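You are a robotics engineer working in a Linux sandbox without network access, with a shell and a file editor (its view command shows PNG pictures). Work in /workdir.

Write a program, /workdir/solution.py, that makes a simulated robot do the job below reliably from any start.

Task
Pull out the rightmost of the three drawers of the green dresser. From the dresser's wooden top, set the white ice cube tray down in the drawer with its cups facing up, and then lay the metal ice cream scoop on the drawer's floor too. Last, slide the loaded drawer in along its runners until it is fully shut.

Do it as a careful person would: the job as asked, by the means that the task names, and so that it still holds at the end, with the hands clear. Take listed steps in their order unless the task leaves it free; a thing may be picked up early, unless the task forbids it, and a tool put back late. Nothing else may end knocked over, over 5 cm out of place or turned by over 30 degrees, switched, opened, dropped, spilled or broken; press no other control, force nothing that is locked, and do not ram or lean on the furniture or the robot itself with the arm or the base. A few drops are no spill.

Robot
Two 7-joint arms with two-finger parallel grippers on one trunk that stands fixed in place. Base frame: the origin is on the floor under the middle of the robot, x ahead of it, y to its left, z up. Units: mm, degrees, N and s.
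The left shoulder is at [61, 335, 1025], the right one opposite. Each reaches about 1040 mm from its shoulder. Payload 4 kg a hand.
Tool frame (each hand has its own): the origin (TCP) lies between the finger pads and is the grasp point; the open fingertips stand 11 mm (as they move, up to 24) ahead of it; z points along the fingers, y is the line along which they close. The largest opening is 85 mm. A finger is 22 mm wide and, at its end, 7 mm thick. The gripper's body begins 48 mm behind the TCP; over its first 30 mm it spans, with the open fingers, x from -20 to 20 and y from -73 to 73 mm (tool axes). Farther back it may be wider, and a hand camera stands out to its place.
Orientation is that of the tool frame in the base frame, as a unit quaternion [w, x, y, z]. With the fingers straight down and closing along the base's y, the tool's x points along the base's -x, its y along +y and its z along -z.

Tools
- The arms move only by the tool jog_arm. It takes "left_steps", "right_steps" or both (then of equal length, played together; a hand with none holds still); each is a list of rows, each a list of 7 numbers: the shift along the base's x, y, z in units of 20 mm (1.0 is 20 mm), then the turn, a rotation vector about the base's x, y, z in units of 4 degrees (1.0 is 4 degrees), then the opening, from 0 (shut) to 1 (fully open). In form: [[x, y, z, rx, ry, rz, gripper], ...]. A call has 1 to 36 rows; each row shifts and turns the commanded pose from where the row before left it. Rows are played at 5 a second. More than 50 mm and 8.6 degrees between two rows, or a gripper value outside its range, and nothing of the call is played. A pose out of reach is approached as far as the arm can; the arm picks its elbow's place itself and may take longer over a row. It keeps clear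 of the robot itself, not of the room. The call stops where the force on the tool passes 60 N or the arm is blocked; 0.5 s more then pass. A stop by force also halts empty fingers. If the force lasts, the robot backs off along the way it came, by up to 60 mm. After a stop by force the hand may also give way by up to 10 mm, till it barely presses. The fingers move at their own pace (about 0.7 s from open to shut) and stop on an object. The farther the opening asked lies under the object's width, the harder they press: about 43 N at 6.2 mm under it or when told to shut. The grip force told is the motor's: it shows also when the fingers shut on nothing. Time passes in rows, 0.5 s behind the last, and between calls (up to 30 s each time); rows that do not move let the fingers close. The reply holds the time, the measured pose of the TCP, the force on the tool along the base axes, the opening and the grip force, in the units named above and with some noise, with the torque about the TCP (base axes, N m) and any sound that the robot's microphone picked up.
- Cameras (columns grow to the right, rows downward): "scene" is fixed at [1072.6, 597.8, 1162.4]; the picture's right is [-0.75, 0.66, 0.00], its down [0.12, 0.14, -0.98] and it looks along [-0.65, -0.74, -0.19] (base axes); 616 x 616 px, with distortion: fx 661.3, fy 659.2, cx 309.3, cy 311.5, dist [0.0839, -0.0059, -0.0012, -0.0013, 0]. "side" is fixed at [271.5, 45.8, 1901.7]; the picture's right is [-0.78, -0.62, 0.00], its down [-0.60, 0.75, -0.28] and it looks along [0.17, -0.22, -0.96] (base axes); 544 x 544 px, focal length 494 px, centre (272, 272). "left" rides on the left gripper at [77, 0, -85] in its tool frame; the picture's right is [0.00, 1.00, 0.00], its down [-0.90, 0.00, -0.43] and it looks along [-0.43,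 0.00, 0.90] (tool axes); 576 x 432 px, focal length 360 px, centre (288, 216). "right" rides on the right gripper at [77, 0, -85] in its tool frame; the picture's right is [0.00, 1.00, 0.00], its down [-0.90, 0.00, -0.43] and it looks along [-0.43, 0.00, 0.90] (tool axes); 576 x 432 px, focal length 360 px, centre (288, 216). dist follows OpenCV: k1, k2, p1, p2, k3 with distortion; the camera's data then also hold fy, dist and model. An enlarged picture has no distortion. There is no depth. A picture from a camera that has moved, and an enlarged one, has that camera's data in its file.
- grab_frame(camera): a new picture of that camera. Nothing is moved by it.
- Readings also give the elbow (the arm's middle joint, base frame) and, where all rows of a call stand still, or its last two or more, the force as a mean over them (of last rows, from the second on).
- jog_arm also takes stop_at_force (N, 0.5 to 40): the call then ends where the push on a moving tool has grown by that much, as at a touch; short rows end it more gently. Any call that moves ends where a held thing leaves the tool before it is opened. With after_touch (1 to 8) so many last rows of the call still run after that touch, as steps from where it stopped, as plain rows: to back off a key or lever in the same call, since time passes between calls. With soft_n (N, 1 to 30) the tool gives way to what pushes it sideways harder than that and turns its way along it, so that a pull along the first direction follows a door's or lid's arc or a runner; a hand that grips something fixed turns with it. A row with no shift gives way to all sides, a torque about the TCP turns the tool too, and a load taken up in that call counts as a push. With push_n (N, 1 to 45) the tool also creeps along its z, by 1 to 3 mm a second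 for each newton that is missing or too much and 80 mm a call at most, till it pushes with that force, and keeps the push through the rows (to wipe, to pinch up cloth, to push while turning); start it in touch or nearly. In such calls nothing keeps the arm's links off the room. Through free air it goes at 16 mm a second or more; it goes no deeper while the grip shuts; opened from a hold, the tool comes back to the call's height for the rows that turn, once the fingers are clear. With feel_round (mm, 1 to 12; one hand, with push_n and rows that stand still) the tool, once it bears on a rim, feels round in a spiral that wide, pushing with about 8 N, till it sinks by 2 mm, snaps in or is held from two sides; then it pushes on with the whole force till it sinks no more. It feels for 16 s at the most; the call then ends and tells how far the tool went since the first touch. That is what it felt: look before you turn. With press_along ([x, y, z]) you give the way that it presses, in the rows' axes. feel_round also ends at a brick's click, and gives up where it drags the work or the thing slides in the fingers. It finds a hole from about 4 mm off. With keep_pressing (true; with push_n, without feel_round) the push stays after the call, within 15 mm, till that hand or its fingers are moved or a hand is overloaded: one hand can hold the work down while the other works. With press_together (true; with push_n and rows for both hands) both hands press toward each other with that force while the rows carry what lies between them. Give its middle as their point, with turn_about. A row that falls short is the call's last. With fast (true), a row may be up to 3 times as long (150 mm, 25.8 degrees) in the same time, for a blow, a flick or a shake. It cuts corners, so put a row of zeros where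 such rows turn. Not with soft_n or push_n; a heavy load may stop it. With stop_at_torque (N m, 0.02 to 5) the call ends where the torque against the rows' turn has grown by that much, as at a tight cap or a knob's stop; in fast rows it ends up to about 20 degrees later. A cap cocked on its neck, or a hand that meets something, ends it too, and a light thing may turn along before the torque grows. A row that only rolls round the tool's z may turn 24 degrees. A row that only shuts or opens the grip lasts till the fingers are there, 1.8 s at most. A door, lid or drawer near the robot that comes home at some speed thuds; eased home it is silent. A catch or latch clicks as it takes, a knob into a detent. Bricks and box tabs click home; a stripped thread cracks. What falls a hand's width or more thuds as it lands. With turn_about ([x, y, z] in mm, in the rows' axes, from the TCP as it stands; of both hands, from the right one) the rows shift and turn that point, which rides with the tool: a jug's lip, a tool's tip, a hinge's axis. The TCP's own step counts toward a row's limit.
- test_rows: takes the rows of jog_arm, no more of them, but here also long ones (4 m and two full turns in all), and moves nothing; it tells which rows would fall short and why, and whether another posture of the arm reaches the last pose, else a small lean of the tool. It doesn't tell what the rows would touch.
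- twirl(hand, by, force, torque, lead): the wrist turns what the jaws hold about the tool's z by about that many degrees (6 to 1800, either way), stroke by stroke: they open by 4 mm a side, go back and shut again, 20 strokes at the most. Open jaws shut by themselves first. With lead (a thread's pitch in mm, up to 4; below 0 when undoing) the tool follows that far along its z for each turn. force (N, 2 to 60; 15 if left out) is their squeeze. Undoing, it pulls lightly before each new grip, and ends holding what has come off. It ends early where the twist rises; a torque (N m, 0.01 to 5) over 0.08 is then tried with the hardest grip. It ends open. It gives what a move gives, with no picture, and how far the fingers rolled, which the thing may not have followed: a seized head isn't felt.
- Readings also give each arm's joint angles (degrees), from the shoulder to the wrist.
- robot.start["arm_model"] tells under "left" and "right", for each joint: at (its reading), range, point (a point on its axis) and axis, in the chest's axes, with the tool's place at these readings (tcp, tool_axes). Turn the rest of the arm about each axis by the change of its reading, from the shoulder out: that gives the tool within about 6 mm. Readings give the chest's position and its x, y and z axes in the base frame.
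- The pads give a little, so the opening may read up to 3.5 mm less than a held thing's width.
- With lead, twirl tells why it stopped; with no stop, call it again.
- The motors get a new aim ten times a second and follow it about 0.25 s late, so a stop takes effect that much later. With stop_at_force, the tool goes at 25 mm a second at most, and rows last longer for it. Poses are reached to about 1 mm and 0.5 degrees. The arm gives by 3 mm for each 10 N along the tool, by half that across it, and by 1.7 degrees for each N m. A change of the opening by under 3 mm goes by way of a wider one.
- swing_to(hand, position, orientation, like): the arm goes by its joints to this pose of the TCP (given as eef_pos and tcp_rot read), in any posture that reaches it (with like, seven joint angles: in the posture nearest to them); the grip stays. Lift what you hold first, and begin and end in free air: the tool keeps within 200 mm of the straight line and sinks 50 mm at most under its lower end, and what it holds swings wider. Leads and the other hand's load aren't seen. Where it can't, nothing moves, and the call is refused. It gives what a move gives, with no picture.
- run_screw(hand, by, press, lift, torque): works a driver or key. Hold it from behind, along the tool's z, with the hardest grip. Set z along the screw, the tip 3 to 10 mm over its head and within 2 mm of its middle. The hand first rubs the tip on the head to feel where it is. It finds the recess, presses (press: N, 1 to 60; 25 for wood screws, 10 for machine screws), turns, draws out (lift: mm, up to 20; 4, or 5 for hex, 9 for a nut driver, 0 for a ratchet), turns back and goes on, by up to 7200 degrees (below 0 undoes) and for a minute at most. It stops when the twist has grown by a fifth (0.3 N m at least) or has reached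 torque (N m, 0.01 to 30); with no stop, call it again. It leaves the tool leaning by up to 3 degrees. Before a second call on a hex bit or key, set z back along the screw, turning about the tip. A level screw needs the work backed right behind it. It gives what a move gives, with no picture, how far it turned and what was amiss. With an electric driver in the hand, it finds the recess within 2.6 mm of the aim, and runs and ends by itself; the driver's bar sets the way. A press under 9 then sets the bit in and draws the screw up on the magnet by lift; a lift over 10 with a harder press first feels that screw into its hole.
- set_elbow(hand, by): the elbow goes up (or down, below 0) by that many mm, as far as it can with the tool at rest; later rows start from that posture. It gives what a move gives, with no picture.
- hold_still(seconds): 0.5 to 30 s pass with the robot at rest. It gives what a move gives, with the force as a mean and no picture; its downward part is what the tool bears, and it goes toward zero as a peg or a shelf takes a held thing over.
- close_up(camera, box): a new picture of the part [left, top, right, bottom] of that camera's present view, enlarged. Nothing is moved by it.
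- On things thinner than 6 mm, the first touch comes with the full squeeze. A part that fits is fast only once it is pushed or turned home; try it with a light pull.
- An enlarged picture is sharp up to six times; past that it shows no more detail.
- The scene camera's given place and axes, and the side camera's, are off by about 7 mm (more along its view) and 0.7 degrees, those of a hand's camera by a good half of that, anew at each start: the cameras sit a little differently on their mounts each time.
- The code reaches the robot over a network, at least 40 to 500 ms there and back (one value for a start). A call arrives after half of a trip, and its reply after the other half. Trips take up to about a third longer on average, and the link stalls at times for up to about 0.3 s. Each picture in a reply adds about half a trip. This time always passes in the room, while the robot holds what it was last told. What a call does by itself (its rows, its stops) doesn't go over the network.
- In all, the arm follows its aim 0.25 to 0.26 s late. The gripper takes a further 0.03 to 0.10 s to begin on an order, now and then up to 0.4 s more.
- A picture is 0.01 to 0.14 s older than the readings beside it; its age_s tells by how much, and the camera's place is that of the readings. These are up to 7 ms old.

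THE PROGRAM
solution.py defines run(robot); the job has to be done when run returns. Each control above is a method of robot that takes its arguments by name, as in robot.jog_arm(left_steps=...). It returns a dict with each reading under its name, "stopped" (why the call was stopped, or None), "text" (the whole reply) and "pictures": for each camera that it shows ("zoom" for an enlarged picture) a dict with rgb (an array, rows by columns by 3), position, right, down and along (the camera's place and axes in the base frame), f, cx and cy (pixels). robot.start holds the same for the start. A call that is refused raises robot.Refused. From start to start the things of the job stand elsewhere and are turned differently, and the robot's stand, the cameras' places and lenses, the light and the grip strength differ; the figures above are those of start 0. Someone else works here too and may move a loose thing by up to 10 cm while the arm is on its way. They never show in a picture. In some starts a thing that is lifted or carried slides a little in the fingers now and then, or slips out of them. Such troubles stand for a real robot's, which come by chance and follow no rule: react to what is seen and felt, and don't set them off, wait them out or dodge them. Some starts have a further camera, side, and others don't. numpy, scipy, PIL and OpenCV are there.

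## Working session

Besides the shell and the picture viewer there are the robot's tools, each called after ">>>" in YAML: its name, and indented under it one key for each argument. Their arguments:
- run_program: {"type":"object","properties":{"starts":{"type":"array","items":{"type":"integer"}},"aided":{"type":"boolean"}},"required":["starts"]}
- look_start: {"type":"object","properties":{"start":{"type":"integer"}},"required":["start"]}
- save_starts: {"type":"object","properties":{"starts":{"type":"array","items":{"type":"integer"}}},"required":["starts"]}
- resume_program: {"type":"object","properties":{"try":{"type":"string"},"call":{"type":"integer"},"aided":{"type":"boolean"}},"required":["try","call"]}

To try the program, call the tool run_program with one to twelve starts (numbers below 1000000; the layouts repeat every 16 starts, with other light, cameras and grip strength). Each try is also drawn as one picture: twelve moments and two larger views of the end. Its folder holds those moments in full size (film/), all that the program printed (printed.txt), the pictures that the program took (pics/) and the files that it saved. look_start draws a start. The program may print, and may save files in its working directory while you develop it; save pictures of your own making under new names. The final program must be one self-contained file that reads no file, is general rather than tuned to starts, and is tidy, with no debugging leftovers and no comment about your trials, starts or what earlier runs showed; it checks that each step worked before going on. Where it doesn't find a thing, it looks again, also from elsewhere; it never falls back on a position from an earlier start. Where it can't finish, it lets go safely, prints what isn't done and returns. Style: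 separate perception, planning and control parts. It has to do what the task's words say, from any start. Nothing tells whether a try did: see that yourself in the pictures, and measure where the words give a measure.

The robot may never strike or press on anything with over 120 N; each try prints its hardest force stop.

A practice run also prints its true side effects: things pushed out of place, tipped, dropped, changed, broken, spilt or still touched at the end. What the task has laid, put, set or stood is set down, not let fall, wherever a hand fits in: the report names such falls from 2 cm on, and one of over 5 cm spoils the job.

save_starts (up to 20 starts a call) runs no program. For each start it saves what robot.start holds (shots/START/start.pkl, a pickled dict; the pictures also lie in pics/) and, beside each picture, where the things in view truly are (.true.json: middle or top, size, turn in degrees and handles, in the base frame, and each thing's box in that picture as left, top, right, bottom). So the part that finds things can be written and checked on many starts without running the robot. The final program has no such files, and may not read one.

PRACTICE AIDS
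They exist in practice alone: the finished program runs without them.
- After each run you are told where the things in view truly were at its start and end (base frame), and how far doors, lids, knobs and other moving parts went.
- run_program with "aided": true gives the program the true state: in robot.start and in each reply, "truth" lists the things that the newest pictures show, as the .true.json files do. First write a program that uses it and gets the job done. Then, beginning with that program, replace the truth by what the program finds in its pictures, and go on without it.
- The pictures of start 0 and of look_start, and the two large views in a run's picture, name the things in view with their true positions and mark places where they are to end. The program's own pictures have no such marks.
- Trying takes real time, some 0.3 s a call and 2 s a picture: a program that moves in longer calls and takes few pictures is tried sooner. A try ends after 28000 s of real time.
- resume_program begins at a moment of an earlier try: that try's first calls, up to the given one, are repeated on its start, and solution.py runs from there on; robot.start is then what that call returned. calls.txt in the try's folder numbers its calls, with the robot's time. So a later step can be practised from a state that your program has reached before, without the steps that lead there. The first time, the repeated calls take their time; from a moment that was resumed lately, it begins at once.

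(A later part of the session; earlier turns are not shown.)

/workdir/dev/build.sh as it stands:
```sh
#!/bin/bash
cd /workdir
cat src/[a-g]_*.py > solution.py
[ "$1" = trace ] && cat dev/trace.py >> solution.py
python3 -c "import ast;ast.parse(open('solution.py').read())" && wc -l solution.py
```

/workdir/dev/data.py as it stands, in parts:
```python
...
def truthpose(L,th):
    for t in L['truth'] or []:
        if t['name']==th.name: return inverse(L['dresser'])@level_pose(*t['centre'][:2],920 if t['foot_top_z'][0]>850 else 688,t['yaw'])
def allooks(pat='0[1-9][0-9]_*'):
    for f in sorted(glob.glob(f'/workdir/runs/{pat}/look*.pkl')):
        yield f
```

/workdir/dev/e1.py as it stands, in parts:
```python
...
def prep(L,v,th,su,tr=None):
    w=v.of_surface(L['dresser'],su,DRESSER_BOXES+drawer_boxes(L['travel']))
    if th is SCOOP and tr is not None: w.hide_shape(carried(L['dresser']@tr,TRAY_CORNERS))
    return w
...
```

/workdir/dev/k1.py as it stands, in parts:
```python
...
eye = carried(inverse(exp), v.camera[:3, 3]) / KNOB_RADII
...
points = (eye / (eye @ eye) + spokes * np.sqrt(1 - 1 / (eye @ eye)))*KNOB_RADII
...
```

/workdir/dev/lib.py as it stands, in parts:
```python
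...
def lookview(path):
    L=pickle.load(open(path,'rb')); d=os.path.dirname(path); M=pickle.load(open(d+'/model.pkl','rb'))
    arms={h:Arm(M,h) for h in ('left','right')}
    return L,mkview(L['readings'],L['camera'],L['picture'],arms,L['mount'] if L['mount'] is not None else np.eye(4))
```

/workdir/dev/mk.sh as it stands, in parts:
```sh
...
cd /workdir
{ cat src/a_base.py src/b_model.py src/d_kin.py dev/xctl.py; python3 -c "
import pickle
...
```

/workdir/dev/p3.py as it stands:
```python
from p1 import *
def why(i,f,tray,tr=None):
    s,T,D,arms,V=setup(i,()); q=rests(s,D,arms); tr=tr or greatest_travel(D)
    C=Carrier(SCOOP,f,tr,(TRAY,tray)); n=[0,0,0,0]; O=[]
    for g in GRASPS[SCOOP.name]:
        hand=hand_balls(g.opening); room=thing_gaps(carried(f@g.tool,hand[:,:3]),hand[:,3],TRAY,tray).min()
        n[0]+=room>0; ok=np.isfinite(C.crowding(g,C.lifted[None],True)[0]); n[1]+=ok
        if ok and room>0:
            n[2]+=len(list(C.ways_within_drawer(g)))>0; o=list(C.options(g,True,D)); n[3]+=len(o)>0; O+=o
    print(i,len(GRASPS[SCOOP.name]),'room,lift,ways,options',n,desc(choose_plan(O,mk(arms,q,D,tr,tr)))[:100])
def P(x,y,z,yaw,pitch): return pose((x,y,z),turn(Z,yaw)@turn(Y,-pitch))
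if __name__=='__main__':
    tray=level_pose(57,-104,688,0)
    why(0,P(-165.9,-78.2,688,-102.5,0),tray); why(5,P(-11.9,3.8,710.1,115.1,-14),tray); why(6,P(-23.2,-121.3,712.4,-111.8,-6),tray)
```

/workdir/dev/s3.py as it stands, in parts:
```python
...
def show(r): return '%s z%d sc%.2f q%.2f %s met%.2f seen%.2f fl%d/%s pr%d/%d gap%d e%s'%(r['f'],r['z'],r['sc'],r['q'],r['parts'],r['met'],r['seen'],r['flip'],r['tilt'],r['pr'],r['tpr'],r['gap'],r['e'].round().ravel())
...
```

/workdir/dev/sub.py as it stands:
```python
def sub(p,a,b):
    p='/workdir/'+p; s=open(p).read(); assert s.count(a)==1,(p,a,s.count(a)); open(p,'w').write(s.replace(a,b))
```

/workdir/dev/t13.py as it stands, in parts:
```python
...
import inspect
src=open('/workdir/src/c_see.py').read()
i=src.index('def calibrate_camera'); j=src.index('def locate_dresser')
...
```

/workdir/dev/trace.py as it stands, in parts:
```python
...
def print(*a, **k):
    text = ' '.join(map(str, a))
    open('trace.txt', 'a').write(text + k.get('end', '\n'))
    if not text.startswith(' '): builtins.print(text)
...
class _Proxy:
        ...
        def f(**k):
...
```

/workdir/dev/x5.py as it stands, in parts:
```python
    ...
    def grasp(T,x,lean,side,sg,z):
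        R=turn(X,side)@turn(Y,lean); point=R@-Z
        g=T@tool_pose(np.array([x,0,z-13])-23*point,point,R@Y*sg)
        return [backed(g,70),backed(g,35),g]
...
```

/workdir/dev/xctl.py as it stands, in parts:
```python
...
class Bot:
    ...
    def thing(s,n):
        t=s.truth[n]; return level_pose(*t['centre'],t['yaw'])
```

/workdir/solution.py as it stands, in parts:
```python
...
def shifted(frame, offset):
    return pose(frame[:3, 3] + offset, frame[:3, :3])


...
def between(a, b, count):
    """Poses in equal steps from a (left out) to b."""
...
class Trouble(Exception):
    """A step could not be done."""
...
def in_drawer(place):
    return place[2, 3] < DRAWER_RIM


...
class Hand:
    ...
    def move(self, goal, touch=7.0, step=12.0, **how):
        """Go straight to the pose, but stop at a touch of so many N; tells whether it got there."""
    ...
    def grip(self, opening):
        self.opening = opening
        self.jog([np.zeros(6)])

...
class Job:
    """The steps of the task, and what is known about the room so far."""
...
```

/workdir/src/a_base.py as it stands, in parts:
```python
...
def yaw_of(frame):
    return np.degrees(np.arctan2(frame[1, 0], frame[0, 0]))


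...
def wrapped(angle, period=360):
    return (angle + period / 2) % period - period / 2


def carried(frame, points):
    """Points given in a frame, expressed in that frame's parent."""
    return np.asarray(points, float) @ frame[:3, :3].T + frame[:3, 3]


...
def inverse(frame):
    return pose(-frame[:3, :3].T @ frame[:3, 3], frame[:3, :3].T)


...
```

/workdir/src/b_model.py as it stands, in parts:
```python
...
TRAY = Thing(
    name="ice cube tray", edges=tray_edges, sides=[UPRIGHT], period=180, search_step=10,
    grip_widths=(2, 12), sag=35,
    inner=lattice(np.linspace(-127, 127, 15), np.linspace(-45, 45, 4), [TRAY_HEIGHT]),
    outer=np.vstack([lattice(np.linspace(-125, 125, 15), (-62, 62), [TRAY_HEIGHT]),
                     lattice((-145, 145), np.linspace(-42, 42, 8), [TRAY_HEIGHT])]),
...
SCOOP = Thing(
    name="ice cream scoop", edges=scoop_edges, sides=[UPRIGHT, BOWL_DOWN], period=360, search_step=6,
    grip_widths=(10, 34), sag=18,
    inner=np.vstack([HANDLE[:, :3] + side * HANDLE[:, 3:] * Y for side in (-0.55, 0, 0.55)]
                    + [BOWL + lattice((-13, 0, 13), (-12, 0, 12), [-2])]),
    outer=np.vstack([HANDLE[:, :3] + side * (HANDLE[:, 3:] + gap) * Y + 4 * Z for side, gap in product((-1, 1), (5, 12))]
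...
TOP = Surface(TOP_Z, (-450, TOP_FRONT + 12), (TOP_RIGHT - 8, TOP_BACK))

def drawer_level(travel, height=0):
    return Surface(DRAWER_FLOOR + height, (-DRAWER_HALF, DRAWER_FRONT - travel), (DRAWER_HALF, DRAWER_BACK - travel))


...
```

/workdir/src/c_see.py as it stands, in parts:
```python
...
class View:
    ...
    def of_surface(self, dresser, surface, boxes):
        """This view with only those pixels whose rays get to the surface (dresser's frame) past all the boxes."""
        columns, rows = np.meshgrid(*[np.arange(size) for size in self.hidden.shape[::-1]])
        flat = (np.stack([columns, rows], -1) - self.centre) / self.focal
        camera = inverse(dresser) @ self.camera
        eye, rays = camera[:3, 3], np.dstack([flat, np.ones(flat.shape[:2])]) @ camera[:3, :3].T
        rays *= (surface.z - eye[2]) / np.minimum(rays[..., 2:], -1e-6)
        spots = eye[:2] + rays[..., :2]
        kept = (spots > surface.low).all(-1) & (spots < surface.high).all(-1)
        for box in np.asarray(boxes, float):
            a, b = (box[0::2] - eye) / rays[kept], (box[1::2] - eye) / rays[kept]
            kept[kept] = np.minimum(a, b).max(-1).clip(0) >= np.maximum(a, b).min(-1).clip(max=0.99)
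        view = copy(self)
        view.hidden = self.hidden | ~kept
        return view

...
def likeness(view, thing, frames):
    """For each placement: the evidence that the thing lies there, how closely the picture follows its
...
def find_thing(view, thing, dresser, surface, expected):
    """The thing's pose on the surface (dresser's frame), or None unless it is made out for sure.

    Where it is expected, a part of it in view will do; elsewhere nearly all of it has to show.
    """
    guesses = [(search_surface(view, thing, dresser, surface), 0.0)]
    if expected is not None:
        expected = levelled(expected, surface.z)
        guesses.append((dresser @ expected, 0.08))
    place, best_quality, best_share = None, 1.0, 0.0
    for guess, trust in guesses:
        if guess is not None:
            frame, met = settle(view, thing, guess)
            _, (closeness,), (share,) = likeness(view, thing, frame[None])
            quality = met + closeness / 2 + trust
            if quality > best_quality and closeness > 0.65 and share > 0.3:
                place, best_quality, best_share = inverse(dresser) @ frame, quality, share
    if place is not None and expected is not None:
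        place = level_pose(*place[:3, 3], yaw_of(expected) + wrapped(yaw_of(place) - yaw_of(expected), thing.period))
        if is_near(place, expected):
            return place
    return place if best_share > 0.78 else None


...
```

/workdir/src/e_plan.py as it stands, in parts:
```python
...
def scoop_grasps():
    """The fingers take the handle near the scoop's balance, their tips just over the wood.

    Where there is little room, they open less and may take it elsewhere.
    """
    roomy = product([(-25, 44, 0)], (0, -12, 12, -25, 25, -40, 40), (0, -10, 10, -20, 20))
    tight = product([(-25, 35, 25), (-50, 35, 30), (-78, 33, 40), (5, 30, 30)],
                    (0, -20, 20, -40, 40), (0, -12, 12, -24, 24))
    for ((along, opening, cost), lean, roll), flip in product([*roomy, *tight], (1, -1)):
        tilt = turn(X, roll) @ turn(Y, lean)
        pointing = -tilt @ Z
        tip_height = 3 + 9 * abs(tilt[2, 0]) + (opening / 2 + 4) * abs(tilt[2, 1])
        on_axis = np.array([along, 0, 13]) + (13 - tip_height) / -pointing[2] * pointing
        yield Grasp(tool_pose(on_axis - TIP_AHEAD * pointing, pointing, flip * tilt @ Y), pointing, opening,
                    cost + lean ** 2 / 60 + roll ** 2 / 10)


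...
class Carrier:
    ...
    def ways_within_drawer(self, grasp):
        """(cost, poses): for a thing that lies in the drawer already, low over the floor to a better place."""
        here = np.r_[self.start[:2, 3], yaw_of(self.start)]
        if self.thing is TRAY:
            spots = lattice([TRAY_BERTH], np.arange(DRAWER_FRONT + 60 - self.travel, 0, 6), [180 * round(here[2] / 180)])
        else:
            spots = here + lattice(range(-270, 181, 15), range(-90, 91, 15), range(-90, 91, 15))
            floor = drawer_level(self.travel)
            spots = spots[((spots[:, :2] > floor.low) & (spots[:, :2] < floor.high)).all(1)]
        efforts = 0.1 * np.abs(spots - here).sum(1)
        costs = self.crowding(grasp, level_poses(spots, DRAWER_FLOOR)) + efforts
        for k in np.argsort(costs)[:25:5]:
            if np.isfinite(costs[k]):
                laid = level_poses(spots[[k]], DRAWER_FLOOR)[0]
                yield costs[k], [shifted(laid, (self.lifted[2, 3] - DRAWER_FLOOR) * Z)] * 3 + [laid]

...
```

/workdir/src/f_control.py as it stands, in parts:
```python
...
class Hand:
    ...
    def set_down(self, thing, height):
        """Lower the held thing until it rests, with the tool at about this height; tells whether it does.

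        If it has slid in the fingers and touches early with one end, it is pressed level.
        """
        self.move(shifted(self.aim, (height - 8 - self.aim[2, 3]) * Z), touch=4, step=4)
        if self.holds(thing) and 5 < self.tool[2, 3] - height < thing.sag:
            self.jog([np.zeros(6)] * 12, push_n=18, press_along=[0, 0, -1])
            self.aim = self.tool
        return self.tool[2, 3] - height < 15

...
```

```bash
cd /workdir/dev && OMP_NUM_THREADS=1 timeout 280 python3 p2.py 1 3 4 8 11 12 13 14 15 10| cut -c1-60 | tail -3; python3 - <<'E'
from sub import sub
sub('src/e_plan.py','(0, -20, 20, -40, 40), (0, -12, 12, -24, 24))','range(-45, 46, 15), range(-24, 25, 8))')
E
OMP_NUM_THREADS=1 python3 p3.py | sed 's/np.int64//g' | cut -c1-100; OMP_NUM_THREADS=1 timeout 280 python3 p2.py 1 3 4 8 11 12 13 14 15 10 | cut -c1-60
```

```text
0 18 34
1 40 46
time [1. 4. 5.]
0 462 room,lift,ways,options [(462), (19), 19, 19] right cost 162(opt 152) DRAWER g40 tcp[-25.   7.]
5 462 room,lift,ways,options [(462), (65), 40, 2] right cost 215(opt 208) DRAWER g44 tcp[-82.   0.] 
6 462 room,lift,ways,options [(320), (151), 42, 12] left cost 192(opt 186) DRAWER g35 tcp[-20.  -2.]
floor 1 (-88 32 0 150) NONE t1
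on  3 (-16 -65 35 -73) NONE t5
on  4 (-42 9 18 -25) NONE t1
floor 4 (-127 -31 0 -99) NONE t2
floor 4 (-70 33 0 -165) NONE t1
on  4 (-86 -62 24 -69) NONE t2
floor 8 (-99 8 0 -14) NONE t1
on  8 (-87 -91 20 -79) NONE t3
floor 12 (21 -12 0 162) NONE t1
floor 13 (-55 -4 0 161) NONE t1
floor 13 (86 7 0 -169) NONE t1
floor 13 (-88 -110 0 86) NONE t1
floor 13 (-11 -17 0 165) NONE t1
floor 14 (-22 -19 0 26) NONE t1
floor 15 (13 -17 0 179) NONE t1
on  10 (-40 -82 32 -131) NONE t7
on  10 (-54 7 21 -42) NONE t1
floor 10 (-135 16 0 -53) NONE t1
floor 10 (-104 -69 0 -90) NONE t1
0 21 34
1 40 46
time [2. 4. 7.]
```

```bash
cd /workdir/dev && ./build.sh trace
```

```text
1601 solution.py
```

>>> run_program:
  starts: [100,101,102,103,104,105,106,107,108,109,110,111]
  aided: true

```text
start 100: the program ran to its end; ended at 455 s after 154 calls; force stops 0; side effects: none; picture: runs/023_start100/film.png
truly, at the start (base frame, mm): right dresser drawer middle [582.0, -214.0, 736.0], slid to 0.0 (shut 0.0, open 280.0); ice cube tray middle [532.0, -333.0, 936.0], turned -134.0 degrees; ice cream scoop middle [742.0, -150.0, 933.0], turned 85.0 degrees; honey jar middle [633.0, -421.0, 1307.0], turned -135.0 degrees; lid middle [633.0, -421.0, 1351.0], turned -135.0 degrees
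truly, at the end (base frame, mm): right dresser drawer middle [582.0, -214.0, 736.0], slid to 0.0 (shut 0.0, open 280.0); ice cube tray middle [544.0, -254.0, 704.0], turned -135.0 degrees; ice cream scoop middle [693.0, -122.0, 701.0], turned -44.0 degrees; honey jar middle [633.0, -421.0, 1307.0], turned -135.0 degrees; lid middle [633.0, -421.0, 1351.0], turned -135.0 degrees
truly, parts that move: right dresser drawer slides from 0 (shut) to 280 (open) mm: 0 at the start, 0 to 223.5 on the way, 0 at the end; right dresser door turns from 0 (shut) to 100 (open) degrees: 0 at the start, 0 to 0 on the way, 0 at the end; middle dresser drawer slides from 0 (shut) to 280 (open) mm: 0 at the start, 0 to 0 on the way, 0 at the end
Trouble: the ice cube tray is not where it was
The job is done.

start 101: the program ran to its end; ended at 478 s after 150 calls; force stops 0; side effects: none; picture: runs/023_start101/film.png
truly, at the start (base frame, mm): right dresser drawer middle [617.0, -179.0, 736.0], slid to 0.0 (shut 0.0, open 280.0); ice cube tray middle [569.0, -251.0, 936.0], turned 161.0 degrees; ice cream scoop middle [773.0, -223.0, 933.0], turned -50.0 degrees; honey jar middle [668.0, -385.0, 1307.0], turned -135.0 degrees; lid middle [668.0, -385.0, 1351.0], turned -135.0 degrees
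truly, at the end (base frame, mm): right dresser drawer middle [617.0, -179.0, 736.0], slid to -0.0 (shut 0.0, open 280.0); ice cube tray middle [588.0, -229.0, 704.0], turned -135.0 degrees; ice cream scoop middle [725.0, -88.0, 701.0], turned 136.0 degrees; honey jar middle [668.0, -385.0, 1307.0], turned -135.0 degrees
truly, parts that move: right dresser drawer slides from 0 (shut) to 280 (open) mm: 0 at the start, 0 to 267 on the way, -0 at the end; right dresser door turns from 0 (shut) to 100 (open) degrees: 0 at the start, 0 to 0 on the way, 0 at the end
Trouble: the ice cream scoop slipped out of the fingers
The job is done.

start 102: the program ran to its end; ended at 333 s after 114 calls; force stops 0; side effects: none; picture: runs/023_start102/film.png
truly, at the start (base frame, mm): right dresser drawer middle [653.0, -214.0, 736.0], slid to 0.0 (shut 0.0, open 280.0); ice cube tray middle [658.0, -176.0, 936.0], turned -148.0 degrees; ice cream scoop middle [873.0, -242.0, 933.0], turned -11.0 degrees; honey jar middle [704.0, -421.0, 1307.0], turned -135.0 degrees; lid middle [704.0, -421.0, 1351.0], turned -135.0 degrees
truly, at the end (base frame, mm): right dresser drawer middle [653.0, -214.0, 736.0], slid to 0.0 (shut 0.0, open 280.0); ice cube tray middle [622.0, -265.0, 704.0], turned -135.0 degrees; ice cream scoop middle [762.0, -127.0, 701.0], turned 135.0 degrees
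truly, parts that move: right dresser drawer slides from 0 (shut) to 280 (open) mm: 0 at the start, 0 to 266.5 on the way, 0 at the end; right dresser door turns from 0 (shut) to 100 (open) degrees: 0 at the start, 0 to 0 on the way, 0 at the end; sugar jar lid turns from 0 (shut) to 115 (open) degrees: -0 at the start, -0 to -0 on the way, -0 at the end
The job is done.

start 103: the program ran to its end; ended at 360 s after 116 calls; force stops 0; side effects: none; picture: runs/023_start103/film.png
truly, at the start (base frame, mm): right dresser drawer middle [617.0, -250.0, 736.0], slid to 0.0 (shut 0.0, open 280.0); ice cube tray middle [543.0, -352.0, 936.0], turned 62.0 degrees; ice cream scoop middle [774.0, -142.0, 933.0], turned 96.0 degrees; honey jar middle [668.0, -456.0, 1307.0], turned -135.0 degrees; lid middle [668.0, -456.0, 1351.0], turned -135.0 degrees
truly, at the end (base frame, mm): right dresser drawer middle [617.0, -250.0, 736.0], slid to 0.0 (shut 0.0, open 280.0); ice cube tray middle [590.0, -298.0, 704.0], turned 45.0 degrees; ice cream scoop middle [749.0, -182.0, 701.0], turned 134.0 degrees; honey jar middle [668.0, -456.0, 1307.0], turned -135.0 degrees; lid middle [668.0, -456.0, 1351.0], turned -135.0 degrees
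truly, parts that move: right dresser drawer slides from 0 (shut) to 280 (open) mm: 0 at the start, 0 to 270 on the way, 0 at the end; right dresser door turns from 0 (shut) to 100 (open) degrees: 0 at the start, 0 to 0 on the way, 0 at the end; middle dresser drawer slides from 0 (shut) to 280 (open) mm: 0 at the start, 0 to 0 on the way, 0 at the end
The job is done.

start 104: the program ran to its end; ended at 520 s after 162 calls; force stops 0; side effects: none; picture: runs/023_start104/film.png
truly, at the start (base frame, mm): right dresser drawer middle [653.0, -214.0, 736.0], slid to 0.0 (shut 0.0, open 280.0); ice cube tray middle [689.0, -359.0, 936.0], turned 176.0 degrees; ice cream scoop middle [766.0, -4.0, 933.0], turned 127.0 degrees; honey jar middle [704.0, -421.0, 1307.0], turned -135.0 degrees; lid middle [704.0, -421.0, 1351.0], turned -135.0 degrees
truly, at the end (base frame, mm): right dresser drawer middle [653.0, -214.0, 736.0], slid to -0.0 (shut 0.0, open 280.0); ice cube tray middle [626.0, -263.0, 704.0], turned -135.0 degrees; ice cream scoop middle [798.0, -196.0, 701.0], turned 135.0 degrees
truly, parts that move: right dresser drawer slides from 0 (shut) to 280 (open) mm: 0 at the start, 0 to 267.6 on the way, -0 at the end; right dresser door turns from 0 (shut) to 100 (open) degrees: 0 at the start, 0 to 0 on the way, 0 at the end; middle dresser drawer slides from 0 (shut) to 280 (open) mm: 0 at the start, 0 to 0 on the way, 0 at the end
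Trouble: the ice cube tray was held up on its way
The job is done.

start 105: the program ran to its end; ended at 413 s after 141 calls; force stops 0; side effects: none; picture: runs/023_start105/film.png
truly, at the start (base frame, mm): right dresser drawer middle [653.0, -285.0, 736.0], slid to 0.0 (shut 0.0, open 280.0); ice cube tray middle [708.0, -415.0, 936.0], turned -116.0 degrees; ice cream scoop middle [841.0, -39.0, 933.0], turned -161.0 degrees; honey jar middle [704.0, -491.0, 1307.0], turned -135.0 degrees; lid middle [704.0, -491.0, 1351.0], turned -135.0 degrees
truly, at the end (base frame, mm): right dresser drawer middle [653.0, -285.0, 736.0], slid to 0.0 (shut 0.0, open 280.0); ice cube tray middle [627.0, -334.0, 704.0], turned -135.0 degrees; ice cream scoop middle [800.0, -267.0, 701.0], turned 135.0 degrees
truly, parts that move: right dresser drawer slides from 0 (shut) to 280 (open) mm: 0 at the start, 0 to 266.9 on the way, 0 at the end; right dresser door turns from 0 (shut) to 100 (open) degrees: 0 at the start, 0 to 0 on the way, 0 at the end; sugar jar lid turns from 0 (shut) to 115 (open) degrees: -0 at the start, -0 to -0 on the way, -0 at the end; middle dresser drawer slides from 0 (shut) to 280 (open) mm: 0 at the start, 0 to 0 on the way, 0 at the end
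The job is done.

start 106: the program ran to its end; ended at 409 s after 134 calls; force stops 0; side effects: none; picture: runs/023_start106/film.png
truly, at the start (base frame, mm): right dresser drawer middle [582.0, -214.0, 736.0], slid to 0.0 (shut 0.0, open 280.0); ice cube tray middle [558.0, -361.0, 936.0], turned -177.0 degrees; ice cream scoop middle [735.0, -112.0, 933.0], turned 101.0 degrees; honey jar middle [633.0, -421.0, 1307.0], turned -135.0 degrees; lid middle [633.0, -421.0, 1351.0], turned -135.0 degrees
truly, at the end (base frame, mm): right dresser drawer middle [582.0, -214.0, 736.0], slid to 0.0 (shut 0.0, open 280.0); ice cube tray middle [547.0, -252.0, 704.0], turned -135.0 degrees; ice cream scoop middle [693.0, -122.0, 701.0], turned -43.0 degrees; honey jar middle [633.0, -421.0, 1307.0], turned -135.0 degrees; lid middle [633.0, -421.0, 1351.0], turned -135.0 degrees
truly, parts that move: right dresser drawer slides from 0 (shut) to 280 (open) mm: 0 at the start, 0 to 224.4 on the way, 0 at the end; right dresser door turns from 0 (shut) to 100 (open) degrees: 0 at the start, 0 to 0 on the way, 0 at the end; middle dresser drawer slides from 0 (shut) to 280 (open) mm: 0 at the start, 0 to 0 on the way, 0 at the end
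The job is done.

start 107: the program ran to its end; ended at 516 s after 181 calls; force stops 0; side effects: none; picture: runs/023_start107/film.png
truly, at the start (base frame, mm): right dresser drawer middle [688.0, -179.0, 736.0], slid to 0.0 (shut 0.0, open 280.0); ice cube tray middle [759.0, -263.0, 936.0], turned -36.0 degrees; ice cream scoop middle [889.0, -80.0, 933.0], turned -32.0 degrees
truly, at the end (base frame, mm): right dresser drawer middle [688.0, -179.0, 736.0], slid to 0.0 (shut 0.0, open 280.0); ice cube tray middle [662.0, -225.0, 704.0], turned 45.0 degrees; ice cream scoop middle [838.0, -154.0, 701.0], turned 136.0 degrees
truly, parts that move: right dresser drawer slides from 0 (shut) to 280 (open) mm: 0 at the start, 0 to 267.1 on the way, 0 at the end; right dresser door turns from 0 (shut) to 100 (open) degrees: 0 at the start, 0 to 0 on the way, 0 at the end; sugar jar lid turns from 0 (shut) to 115 (open) degrees: -0 at the start, -0 to -0 on the way, -0 at the end; middle dresser drawer slides from 0 (shut) to 280 (open) mm: 0 at the start, 0 to 0 on the way, 0 at the end
Trouble: the ice cream scoop is not where it was
The job is done.

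start 108: the program ran to its end; ended at 341 s after 114 calls; force stops 0; side effects: none; picture: runs/023_start108/film.png
truly, at the start (base frame, mm): right dresser drawer middle [617.0, -250.0, 736.0], slid to 0.0 (shut 0.0, open 280.0); ice cube tray middle [745.0, -377.0, 936.0], turned 40.0 degrees; ice cream scoop middle [708.0, -47.0, 933.0], turned 100.0 degrees; honey jar middle [668.0, -456.0, 1307.0], turned -135.0 degrees
truly, at the end (base frame, mm): right dresser drawer middle [617.0, -250.0, 736.0], slid to 0.0 (shut 0.0, open 280.0); ice cube tray middle [592.0, -299.0, 704.0], turned 45.0 degrees; ice cream scoop middle [750.0, -183.0, 701.0], turned 134.0 degrees; honey jar middle [668.0, -456.0, 1307.0], turned -135.0 degrees; lid middle [668.0, -456.0, 1351.0], turned -135.0 degrees
truly, parts that move: right dresser drawer slides from 0 (shut) to 280 (open) mm: 0 at the start, 0 to 268.6 on the way, 0 at the end; right dresser door turns from 0 (shut) to 100 (open) degrees: 0 at the start, 0 to 0 on the way, 0 at the end; middle dresser drawer slides from 0 (shut) to 280 (open) mm: 0 at the start, 0 to 0 on the way, 0 at the end
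The job is done.

start 109: the program ran to its end; ended at 410 s after 125 calls; force stops 0; side effects: none; picture: runs/023_start109/film.png
truly, at the start (base frame, mm): right dresser drawer middle [653.0, -214.0, 736.0], slid to 0.0 (shut 0.0, open 280.0); ice cube tray middle [674.0, -324.0, 936.0], turned 122.0 degrees; ice cream scoop middle [863.0, 93.0, 933.0], turned 151.0 degrees
truly, at the end (base frame, mm): right dresser drawer middle [653.0, -214.0, 736.0], slid to 0.0 (shut 0.0, open 280.0); ice cube tray middle [622.0, -263.0, 704.0], turned 45.0 degrees; ice cream scoop middle [797.0, -197.0, 701.0], turned 135.0 degrees
truly, parts that move: right dresser drawer slides from 0 (shut) to 280 (open) mm: 0 at the start, 0 to 266.8 on the way, 0 at the end; right dresser door turns from 0 (shut) to 100 (open) degrees: 0 at the start, 0 to 0 on the way, 0 at the end; sugar jar lid turns from 0 (shut) to 115 (open) degrees: -0 at the start, -0 to -0 on the way, -0 at the end; middle dresser drawer slides from 0 (shut) to 280 (open) mm: 0 at the start, 0 to 0 on the way, 0 at the end
The job is done.

start 110: the program ran to its end; ended at 688 s after 265 calls; force stops 0; side effects: none; picture: runs/023_start110/film.png
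truly, at the start (base frame, mm): right dresser drawer middle [688.0, -250.0, 736.0], slid to 0.0 (shut 0.0, open 280.0); ice cube tray middle [663.0, -341.0, 936.0], turned -116.0 degrees; ice cream scoop middle [816.0, -198.0, 933.0], turned 144.0 degrees
truly, at the end (base frame, mm): right dresser drawer middle [688.0, -250.0, 736.0], slid to 0.0 (shut 0.0, open 280.0); ice cube tray middle [676.0, -318.0, 704.0], turned -135.0 degrees; ice cream scoop middle [792.0, -157.0, 701.0], turned -46.0 degrees
truly, parts that move: right dresser drawer slides from 0 (shut) to 280 (open) mm: 0 at the start, 0 to 266.7 on the way, 0 at the end; right dresser door turns from 0 (shut) to 100 (open) degrees: 0 at the start, 0 to 0 on the way, 0 at the end
Trouble: the ice cube tray slipped out of the fingers
Trouble: the ice cube tray is not where it was
Trouble: the ice cube tray is not where it was
Trouble: the ice cube tray slipped out of the fingers
Trouble: the ice cream scoop is not where it was
Trouble: the ice cream scoop slipped out of the fingers
The job is done.

start 111: the program ran to its end; ended at 423 s after 143 calls; force stops 0; side effects: none; picture: runs/023_start111/film.png
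truly, at the start (base frame, mm): right dresser drawer middle [688.0, -179.0, 736.0], slid to 0.0 (shut 0.0, open 280.0); ice cube tray middle [720.0, -348.0, 936.0], turned 56.0 degrees; ice cream scoop middle [678.0, -117.0, 933.0], turned -177.0 degrees
truly, at the end (base frame, mm): right dresser drawer middle [688.0, -179.0, 736.0], slid to -0.0 (shut 0.0, open 280.0); ice cube tray middle [687.0, -257.0, 704.0], turned 45.0 degrees; ice cream scoop middle [779.0, -95.0, 701.0], turned -45.0 degrees
truly, parts that move: right dresser drawer slides from 0 (shut) to 280 (open) mm: 0 at the start, 0 to 266.6 on the way, -0 at the end; right dresser door turns from 0 (shut) to 100 (open) degrees: 0 at the start, 0 to 0 on the way, 0 at the end
Trouble: the ice cube tray is not where it was
The job is done.
```

```bash
cd /workdir/dev && cat > tr.py <<'E'
import re,sys,glob
for d in sorted(glob.glob('/workdir/runs/'+sys.argv[1]+'*')):
    L=open(d+'/trace.txt').read().split('\n')
    for k,l in enumerate(L):
        if l.startswith(('Trouble','CRASH')) or 'REFUSED' in l:
            print('==',d[14:],l[:100]); th='tray' if 'tray' in l else 'scoop'
            if 'where it was' in l:
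                T=[x.strip() for x in L[:k] if 'truth' in x and th in x][-2:]; S=[x.strip() for x in L[:k] if 'settle' in x or 'outline' in x][-2:]
                print('   ',' -> '.join(re.sub(r'truth +\w+ | tilt.*','',t) for t in T)); print('   ',' | '.join(re.sub(r'settle +\w+ ','',s) for s in S))
            elif 'slipped' in l or 'held up' in l or 'missed' in l:
                g=max(i for i in range(k) if L[i].endswith('grip 0')); print('  ',[x for x in L[:k] if 'PLAN' in x][-1][4:120])
                for x in L[g:k]:
                    if x.startswith('  ['): print('  ',re.sub(r'stopped in row \d+ \(\w+ hand\): (.{0,22}).*? (move|set_)',r'STOP \1 \2',x)[:130])
                    if 'grip' in x and not x.endswith('grip 0'): break
                print('  ',next((x.strip() for x in L[k:] if 'truth' in x and th in x),''))
E
python3 tr.py 023
```

```text
== 023_start100 Trouble: the ice cube tray is not where it was
    [119.1 199.3 920.    0.9] -> [ 59.1 263.8 920.    0.9]
    [108.1 260.6 920.   17.5] met 0.42 close 0.82 share 0.22 | [120.7 209.9 920.    0. ] met 0.24 close 0.27 share 0.45
== 023_start101 Trouble: the ice cream scoop slipped out of the fingers
     PLAN right cost 65 DRAWER g10 tcp[-25.   3.] lean[  0. -10.] closing y entry[-140.  -103.7  730.  -110. ] goal[-14
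     [81] t266 r [ 43.9  81.4 950.8] F[-0.2  0.  -0.6] w27.7  grip 0
     [82] t269 r [ 44.2  81.7 992. ] F[ 0.6  0.2 -1.4] w27.7  move ok off[1.5 0.2]
     [83] t271 r [ 30.7  49.3 992.2] F[0.1 0.4 0.5] w0.0 STOP the held thing left th move SHORT off[88.8  1.5]
     [84] t273 r [ 30.7  49.4 992.2] F[0.2 0.  0.4] w44.2  grip 44
   truth scoop [  22.    81.5  919.  -175.2] tilt 1 z 933.0 hz 933.0
== 023_start104 Trouble: the ice cube tray was held up on its way
     PLAN right cost 12 DRAWER g0 tcp[0. 0.] lean[-0.  0.] closing y entry[  25.  -103.4  730.   180. ] goal[  55.  -10
     [56] t164 r [ 18.8  82.8 952.2] F[-0.5 -1.2  0.1] w4.8  grip 0
     [57] t167 r [ 18.8  82.8 994.5] F[-0.4 -0.5 -0.6] w4.8  move ok off[0.8 0.1]
     [58] t172 r [ 21.5 -29.6 994.4] F[-0.3  0.7 -0.5] w4.8  move ok off[1.3 0.3]
     [59] t176 r [  24.3 -104.6  994. ] F[ 0.4  1.7 -0.8] w4.8  move ok off[1.7 0.2]
     [60] t186 r [  23.6 -104.1  761.8] F[-0.2 -0.4 -0.2] w4.8  move ok off[2.  0.2]
     [61] t188 r [  55.1 -104.2  763.2] F[-0.2  0.9 -0.9] w4.8  move ok off[0.8 0.2]
     [62] t190 r [  54.  -104.1  737.9] F[-1.7 -0.2  0.5] w4.8 STOP the force on the tool  move SHORT off[24.9  0.3]
     [63] t194 r [  53.6 -104.6  737.7] F[-2.2 -2.6 19.1] w4.8  set_down False high 16.7
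     [64] t196 r [  55.7 -103.6  753.6] F[-0.5  0.1 -0.4] w4.8  move SHORT off[9.4 0.2]
     [65] t198 r [  24.3 -102.5  762.4] F[-0.8  0.1 -0.3] w4.8  move ok off[1.3 0.4]
     [66] t208 r [  25.8 -102.6  996.5] F[ 0.5 -0.2 -1.2] w4.8  move ok off[1.9 0.4]
     [67] t212 r [ 19.3 -30.9 994.4] F[ 0.1  0.  -1. ] w4.8  move ok off[1.7 0.4]
     [68] t217 r [ 19.3  83.6 994.8] F[ 0.1  0.5 -1.8] w4.8  move ok off[0.7 0.5]
     [69] t220 r [ 19.6  83.5 969.9] F[-0.4  0.8  0.5] w4.8 STOP the force on the tool  move SHORT off[24.9  0.5]
     [70] t223 r [ 18.8  83.7 969.7] F[-3.2 -0.8 17.7] w4.8  set_down False high 16.7
     [71] t225 r [ 18.6  83.6 969.7] F[ 0.7 -1.  -0.7] w29.9  grip 30
   truth  tray [ 19.7  83.1 920.   -0.1] tilt 0 z 936.0
== 023_start107 Trouble: the ice cream scoop is not where it was
    [ 24.3  83.  920.   44.9] -> [-25.  136.9 919.   17.9]
    [-20.4 133.7 920.   16.2] met 0.77 close 0.94 share 0.83 | [ 27.3  96.  920.   40.4] met 0.13 close -0.11 share 0.75
== 023_start110 Trouble: the ice cube tray slipped out of the fingers
     PLAN right cost 72 DRAWER g17 tcp[-18. -24.] lean[ 0. 10.] closing x entry[ 25.  -73.3 730.    0. ] goal[ 55.  -73
     [40] t108 r [ 76.1 168.2 954.5] F[ 1.  -0.1  1.1] w5.3  grip 0
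     [41] t111 r [ 76.4 168.9 995.5] F[-0.1 -0.1 -0.9] w3.6  move ok off[1.5 0.1]
     [42] t118 r [ 56.7  19.2 997.6] F[ 0.2  0.4 -0.2] w0.1 STOP the held thing left th move SHORT off[14.   0.1]
     [43] t118 r [ 56.8  19.3 997.6] F[ 0.2  0.3 -0.2] w20.3  grip 20
   truth  tray [ 72.1  51.2 920.   21.8] tilt 0 z 936.0
== 023_start110 Trouble: the ice cube tray is not where it was
    [ 72.1  51.2 920.   21.8] -> [ 72.1  51.2 920.   21.8]
    [ 39.6  37.7 920.   21.4] met 0.77 close 0.90 share 0.30 | [ 72.3  50.5 920.   21.4] met 0.81 close 0.90 share 0.30
== 023_start110 Trouble: the ice cube tray is not where it was
    [ 72.1  51.2 920.   21.8] -> [ 72.1  51.2 920.   21.8]
    [156.3  82.9 920.   21.2] met 0.68 close 0.81 share 0.25 | [ 73.3  50.5 920.   21.3] met 0.89 close 0.90 share 0.30
== 023_start110 Trouble: the ice cube tray slipped out of the fingers
     PLAN right cost 13 DRAWER g0 tcp[0. 0.] lean[-0.  0.] closing y entry[  25.  -103.3  730.     0. ] goal[  55.  -10
     [100] t263 r [ 72.1  50.7 952.5] F[0.3 0.  0.2] w4.9  grip 0
     [101] t266 r [ 72.5  50.4 995.4] F[ 0.2 -0.4 -0.5] w4.9  move ok off[0.7 0.2]
     [102] t269 r [ 63.1  -9.  994.9] F[0.4 0.9 0.1] w0.2 heard: thud | STOP the held thing left th move SHORT off[33.   0.2]
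     [103] t270 r [ 63.1  -8.8 994.8] F[0.  1.  0.8] w30.0  grip 30
   truth  tray [ 27.9 -78.8 688.   18.8] tilt 0 z 704.0
== 023_start110 Trouble: the ice cream scoop is not where it was
    [-126.8  204.5  920.   -81.2] -> [-138.6  266.1  919.   -81.2]
    [-135.9  268.9  920.   -80.9] met 0.76 close 0.89 share 0.83 | [-124.1  207.9  920.   -81.6] met 0.42 close 0.51 share 0.75
== 023_start110 Trouble: the ice cream scoop slipped out of the fingers
     PLAN right cost 85 stage g27 tcp[-14.   0.] lean[-40.   0.] closing y entry[ 20.  80. 962.   0.] goal[ 20.  80. 92
     [175] t446 r [-138.7  279.2  946.7] F[0.  0.3 0.3] w26.5  grip 0
     [176] t448 r [-138.5  280.3  988.8] F[ 0.2 -0.9 -0.5] w26.5  move ok off[1.  0.1]
     [177] t453 r [-99.5 178.8 988.3] F[ 0.3 -0.5 -0.3] w0.2 STOP the held thing left th move SHORT off[13.3  0.1]
     [178] t454 r [-99.5 178.5 988.4] F[0.4 0.2 0.5] w43.5  grip 44
   truth scoop [-105.7  187.5  919.   -81.2] tilt 1 z 933.0 hz 933.0
== 023_start111 Trouble: the ice cube tray is not where it was
    [  97.4  292.2  920.  -169.1] -> [   7.6  286.1  920.  -169.1]
    [  8.7 286.9 920.   10.8] met 0.82 close 0.96 share 0.62 | [ 84.6 301.3 920.   10.7] met 0.53 close 0.56 share 0.82
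```

```bash
cd /workdir/dev && python3 - <<'E'
from sub import sub
sub('src/c_see.py','''            if quality > best_quality and closeness > 0.65 and share > 0.3:
                place, best_quality, best_share = inverse(dresser) @ frame, quality, share
''','''            if quality > best_quality and closeness > 0.65 and share > 0.2:
                place, best_quality = inverse(dresser) @ frame, quality
                best_share = share / max(covers(surface, carried(place, thing.inner)).mean(), 0.55)
''')
sub('src/c_see.py','''elsewhere nearly all of it has to show.''','''elsewhere nearly all that doesn't overhang has to show.''')
sub('src/c_see.py','''        spots = eye[:2] + rays[..., :2]
        kept = (spots > surface.low).all(-1) & (spots < surface.high).all(-1)
''','''        kept = covers(surface, eye + rays)
''')
sub('src/b_model.py','''def drawer_level(''','''def covers(surface, points):
    return ((points[..., :2] > surface.low) & (points[..., :2] < surface.high)).all(-1)


def drawer_level(''')
sub('src/e_plan.py','''            floor = drawer_level(self.travel)
            spots = spots[((spots[:, :2] > floor.low) & (spots[:, :2] < floor.high)).all(1)]
''','''            spots = spots[covers(drawer_level(self.travel), spots)]
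''')
sub('src/f_control.py','''        If it has slid in the fingers and touches early with one end, it is pressed level.''','''        If it has slid in the fingers it touches early, perhaps with one end, and is pressed level.''')
sub('src/f_control.py','height < 15','height < 22')
E
cat > s10.py <<'E'
from e1 import *
def one(f):
    L,v=lookview(f); D=L['dresser']; out=[]
    if v.camera[2,3]<1200 or L['travel']<100: return []
    tr=truthpose(L,TRAY)
    if tr is None: tr=L['places'].get(TRAY.name)
    for th in (TRAY,SCOOP):
        t=truthpose(L,th); w=prep(L,v,th,TOP,tr)
        if t is not None and t[2,3]<900: t=None
        p=find_thing(w,th,D,TOP,None); tsh=0 if t is None else likeness(w,th,(D@t)[None])[2][0]
        e=None if p is None or t is None else inverse(t)@p
        bad=p is not None and (e is None or np.abs(e[:2,3]).max()>10 or abs(wrapped(yaw_of(e),th.period))>6)
        if bad or (p is None and tsh>.8): print('BAD' if bad else 'miss',f[14:-4],th.name,round(tsh,2),None if p is None else (p[:3,3],round(yaw_of(p))),None if t is None else t[:3,3],flush=True)
        out.append((p is not None,bad))
    return out
if __name__=='__main__':
    with mp.Pool(2) as p: R=np.array(sum(p.map(one,list(allooks('023_*'))+list(allooks('022_*')),4),[]))
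    print(len(R),R.sum(0))
E
OMP_NUM_THREADS=1 timeout 570 python3 s10.py
```

```text
100 [94  0]
```

```bash
cd /workdir/dev && cat > drop2.py <<'E'

# ---- practice harness: let a thing go on its way over the top's edge
_R = np.random.default_rng(); _LEFT = {TRAY.name: 1, SCOOP.name: 1}
_carry = Job.carry
def _drop_carry(job, hand, thing, grasp, frames):
    if _LEFT[thing.name] and in_drawer(frames[-1]) and not in_drawer(frames[0]):
        _LEFT[thing.name] = 0; y = _R.uniform(*((-20, 45) if thing is TRAY else (10, 45)))
        path = [f for a, b in zip(frames[:2], frames[1:3]) for f in between(a, b, 20)]
        hand.move(job.dresser @ frames[0] @ grasp.tool)
        hand.move(job.dresser @ min(path, key=lambda f: abs(f[1, 3] - y)) @ grasp.tool)
        hand.grip(grasp.opening); hand.robot.hold_still(seconds=2)
        job.places[thing.name] = shifted(inverse(job.dresser) @ hand.tool @ inverse(grasp.tool), -30 * Y)
        raise Trouble('DROP %s at y %.0f' % (thing.name, y))
    return _carry(job, hand, thing, grasp, frames)
Job.carry = _drop_carry
E
./build.sh trace; cat drop2.py >> ../solution.py
```

```text
1604 solution.py
```

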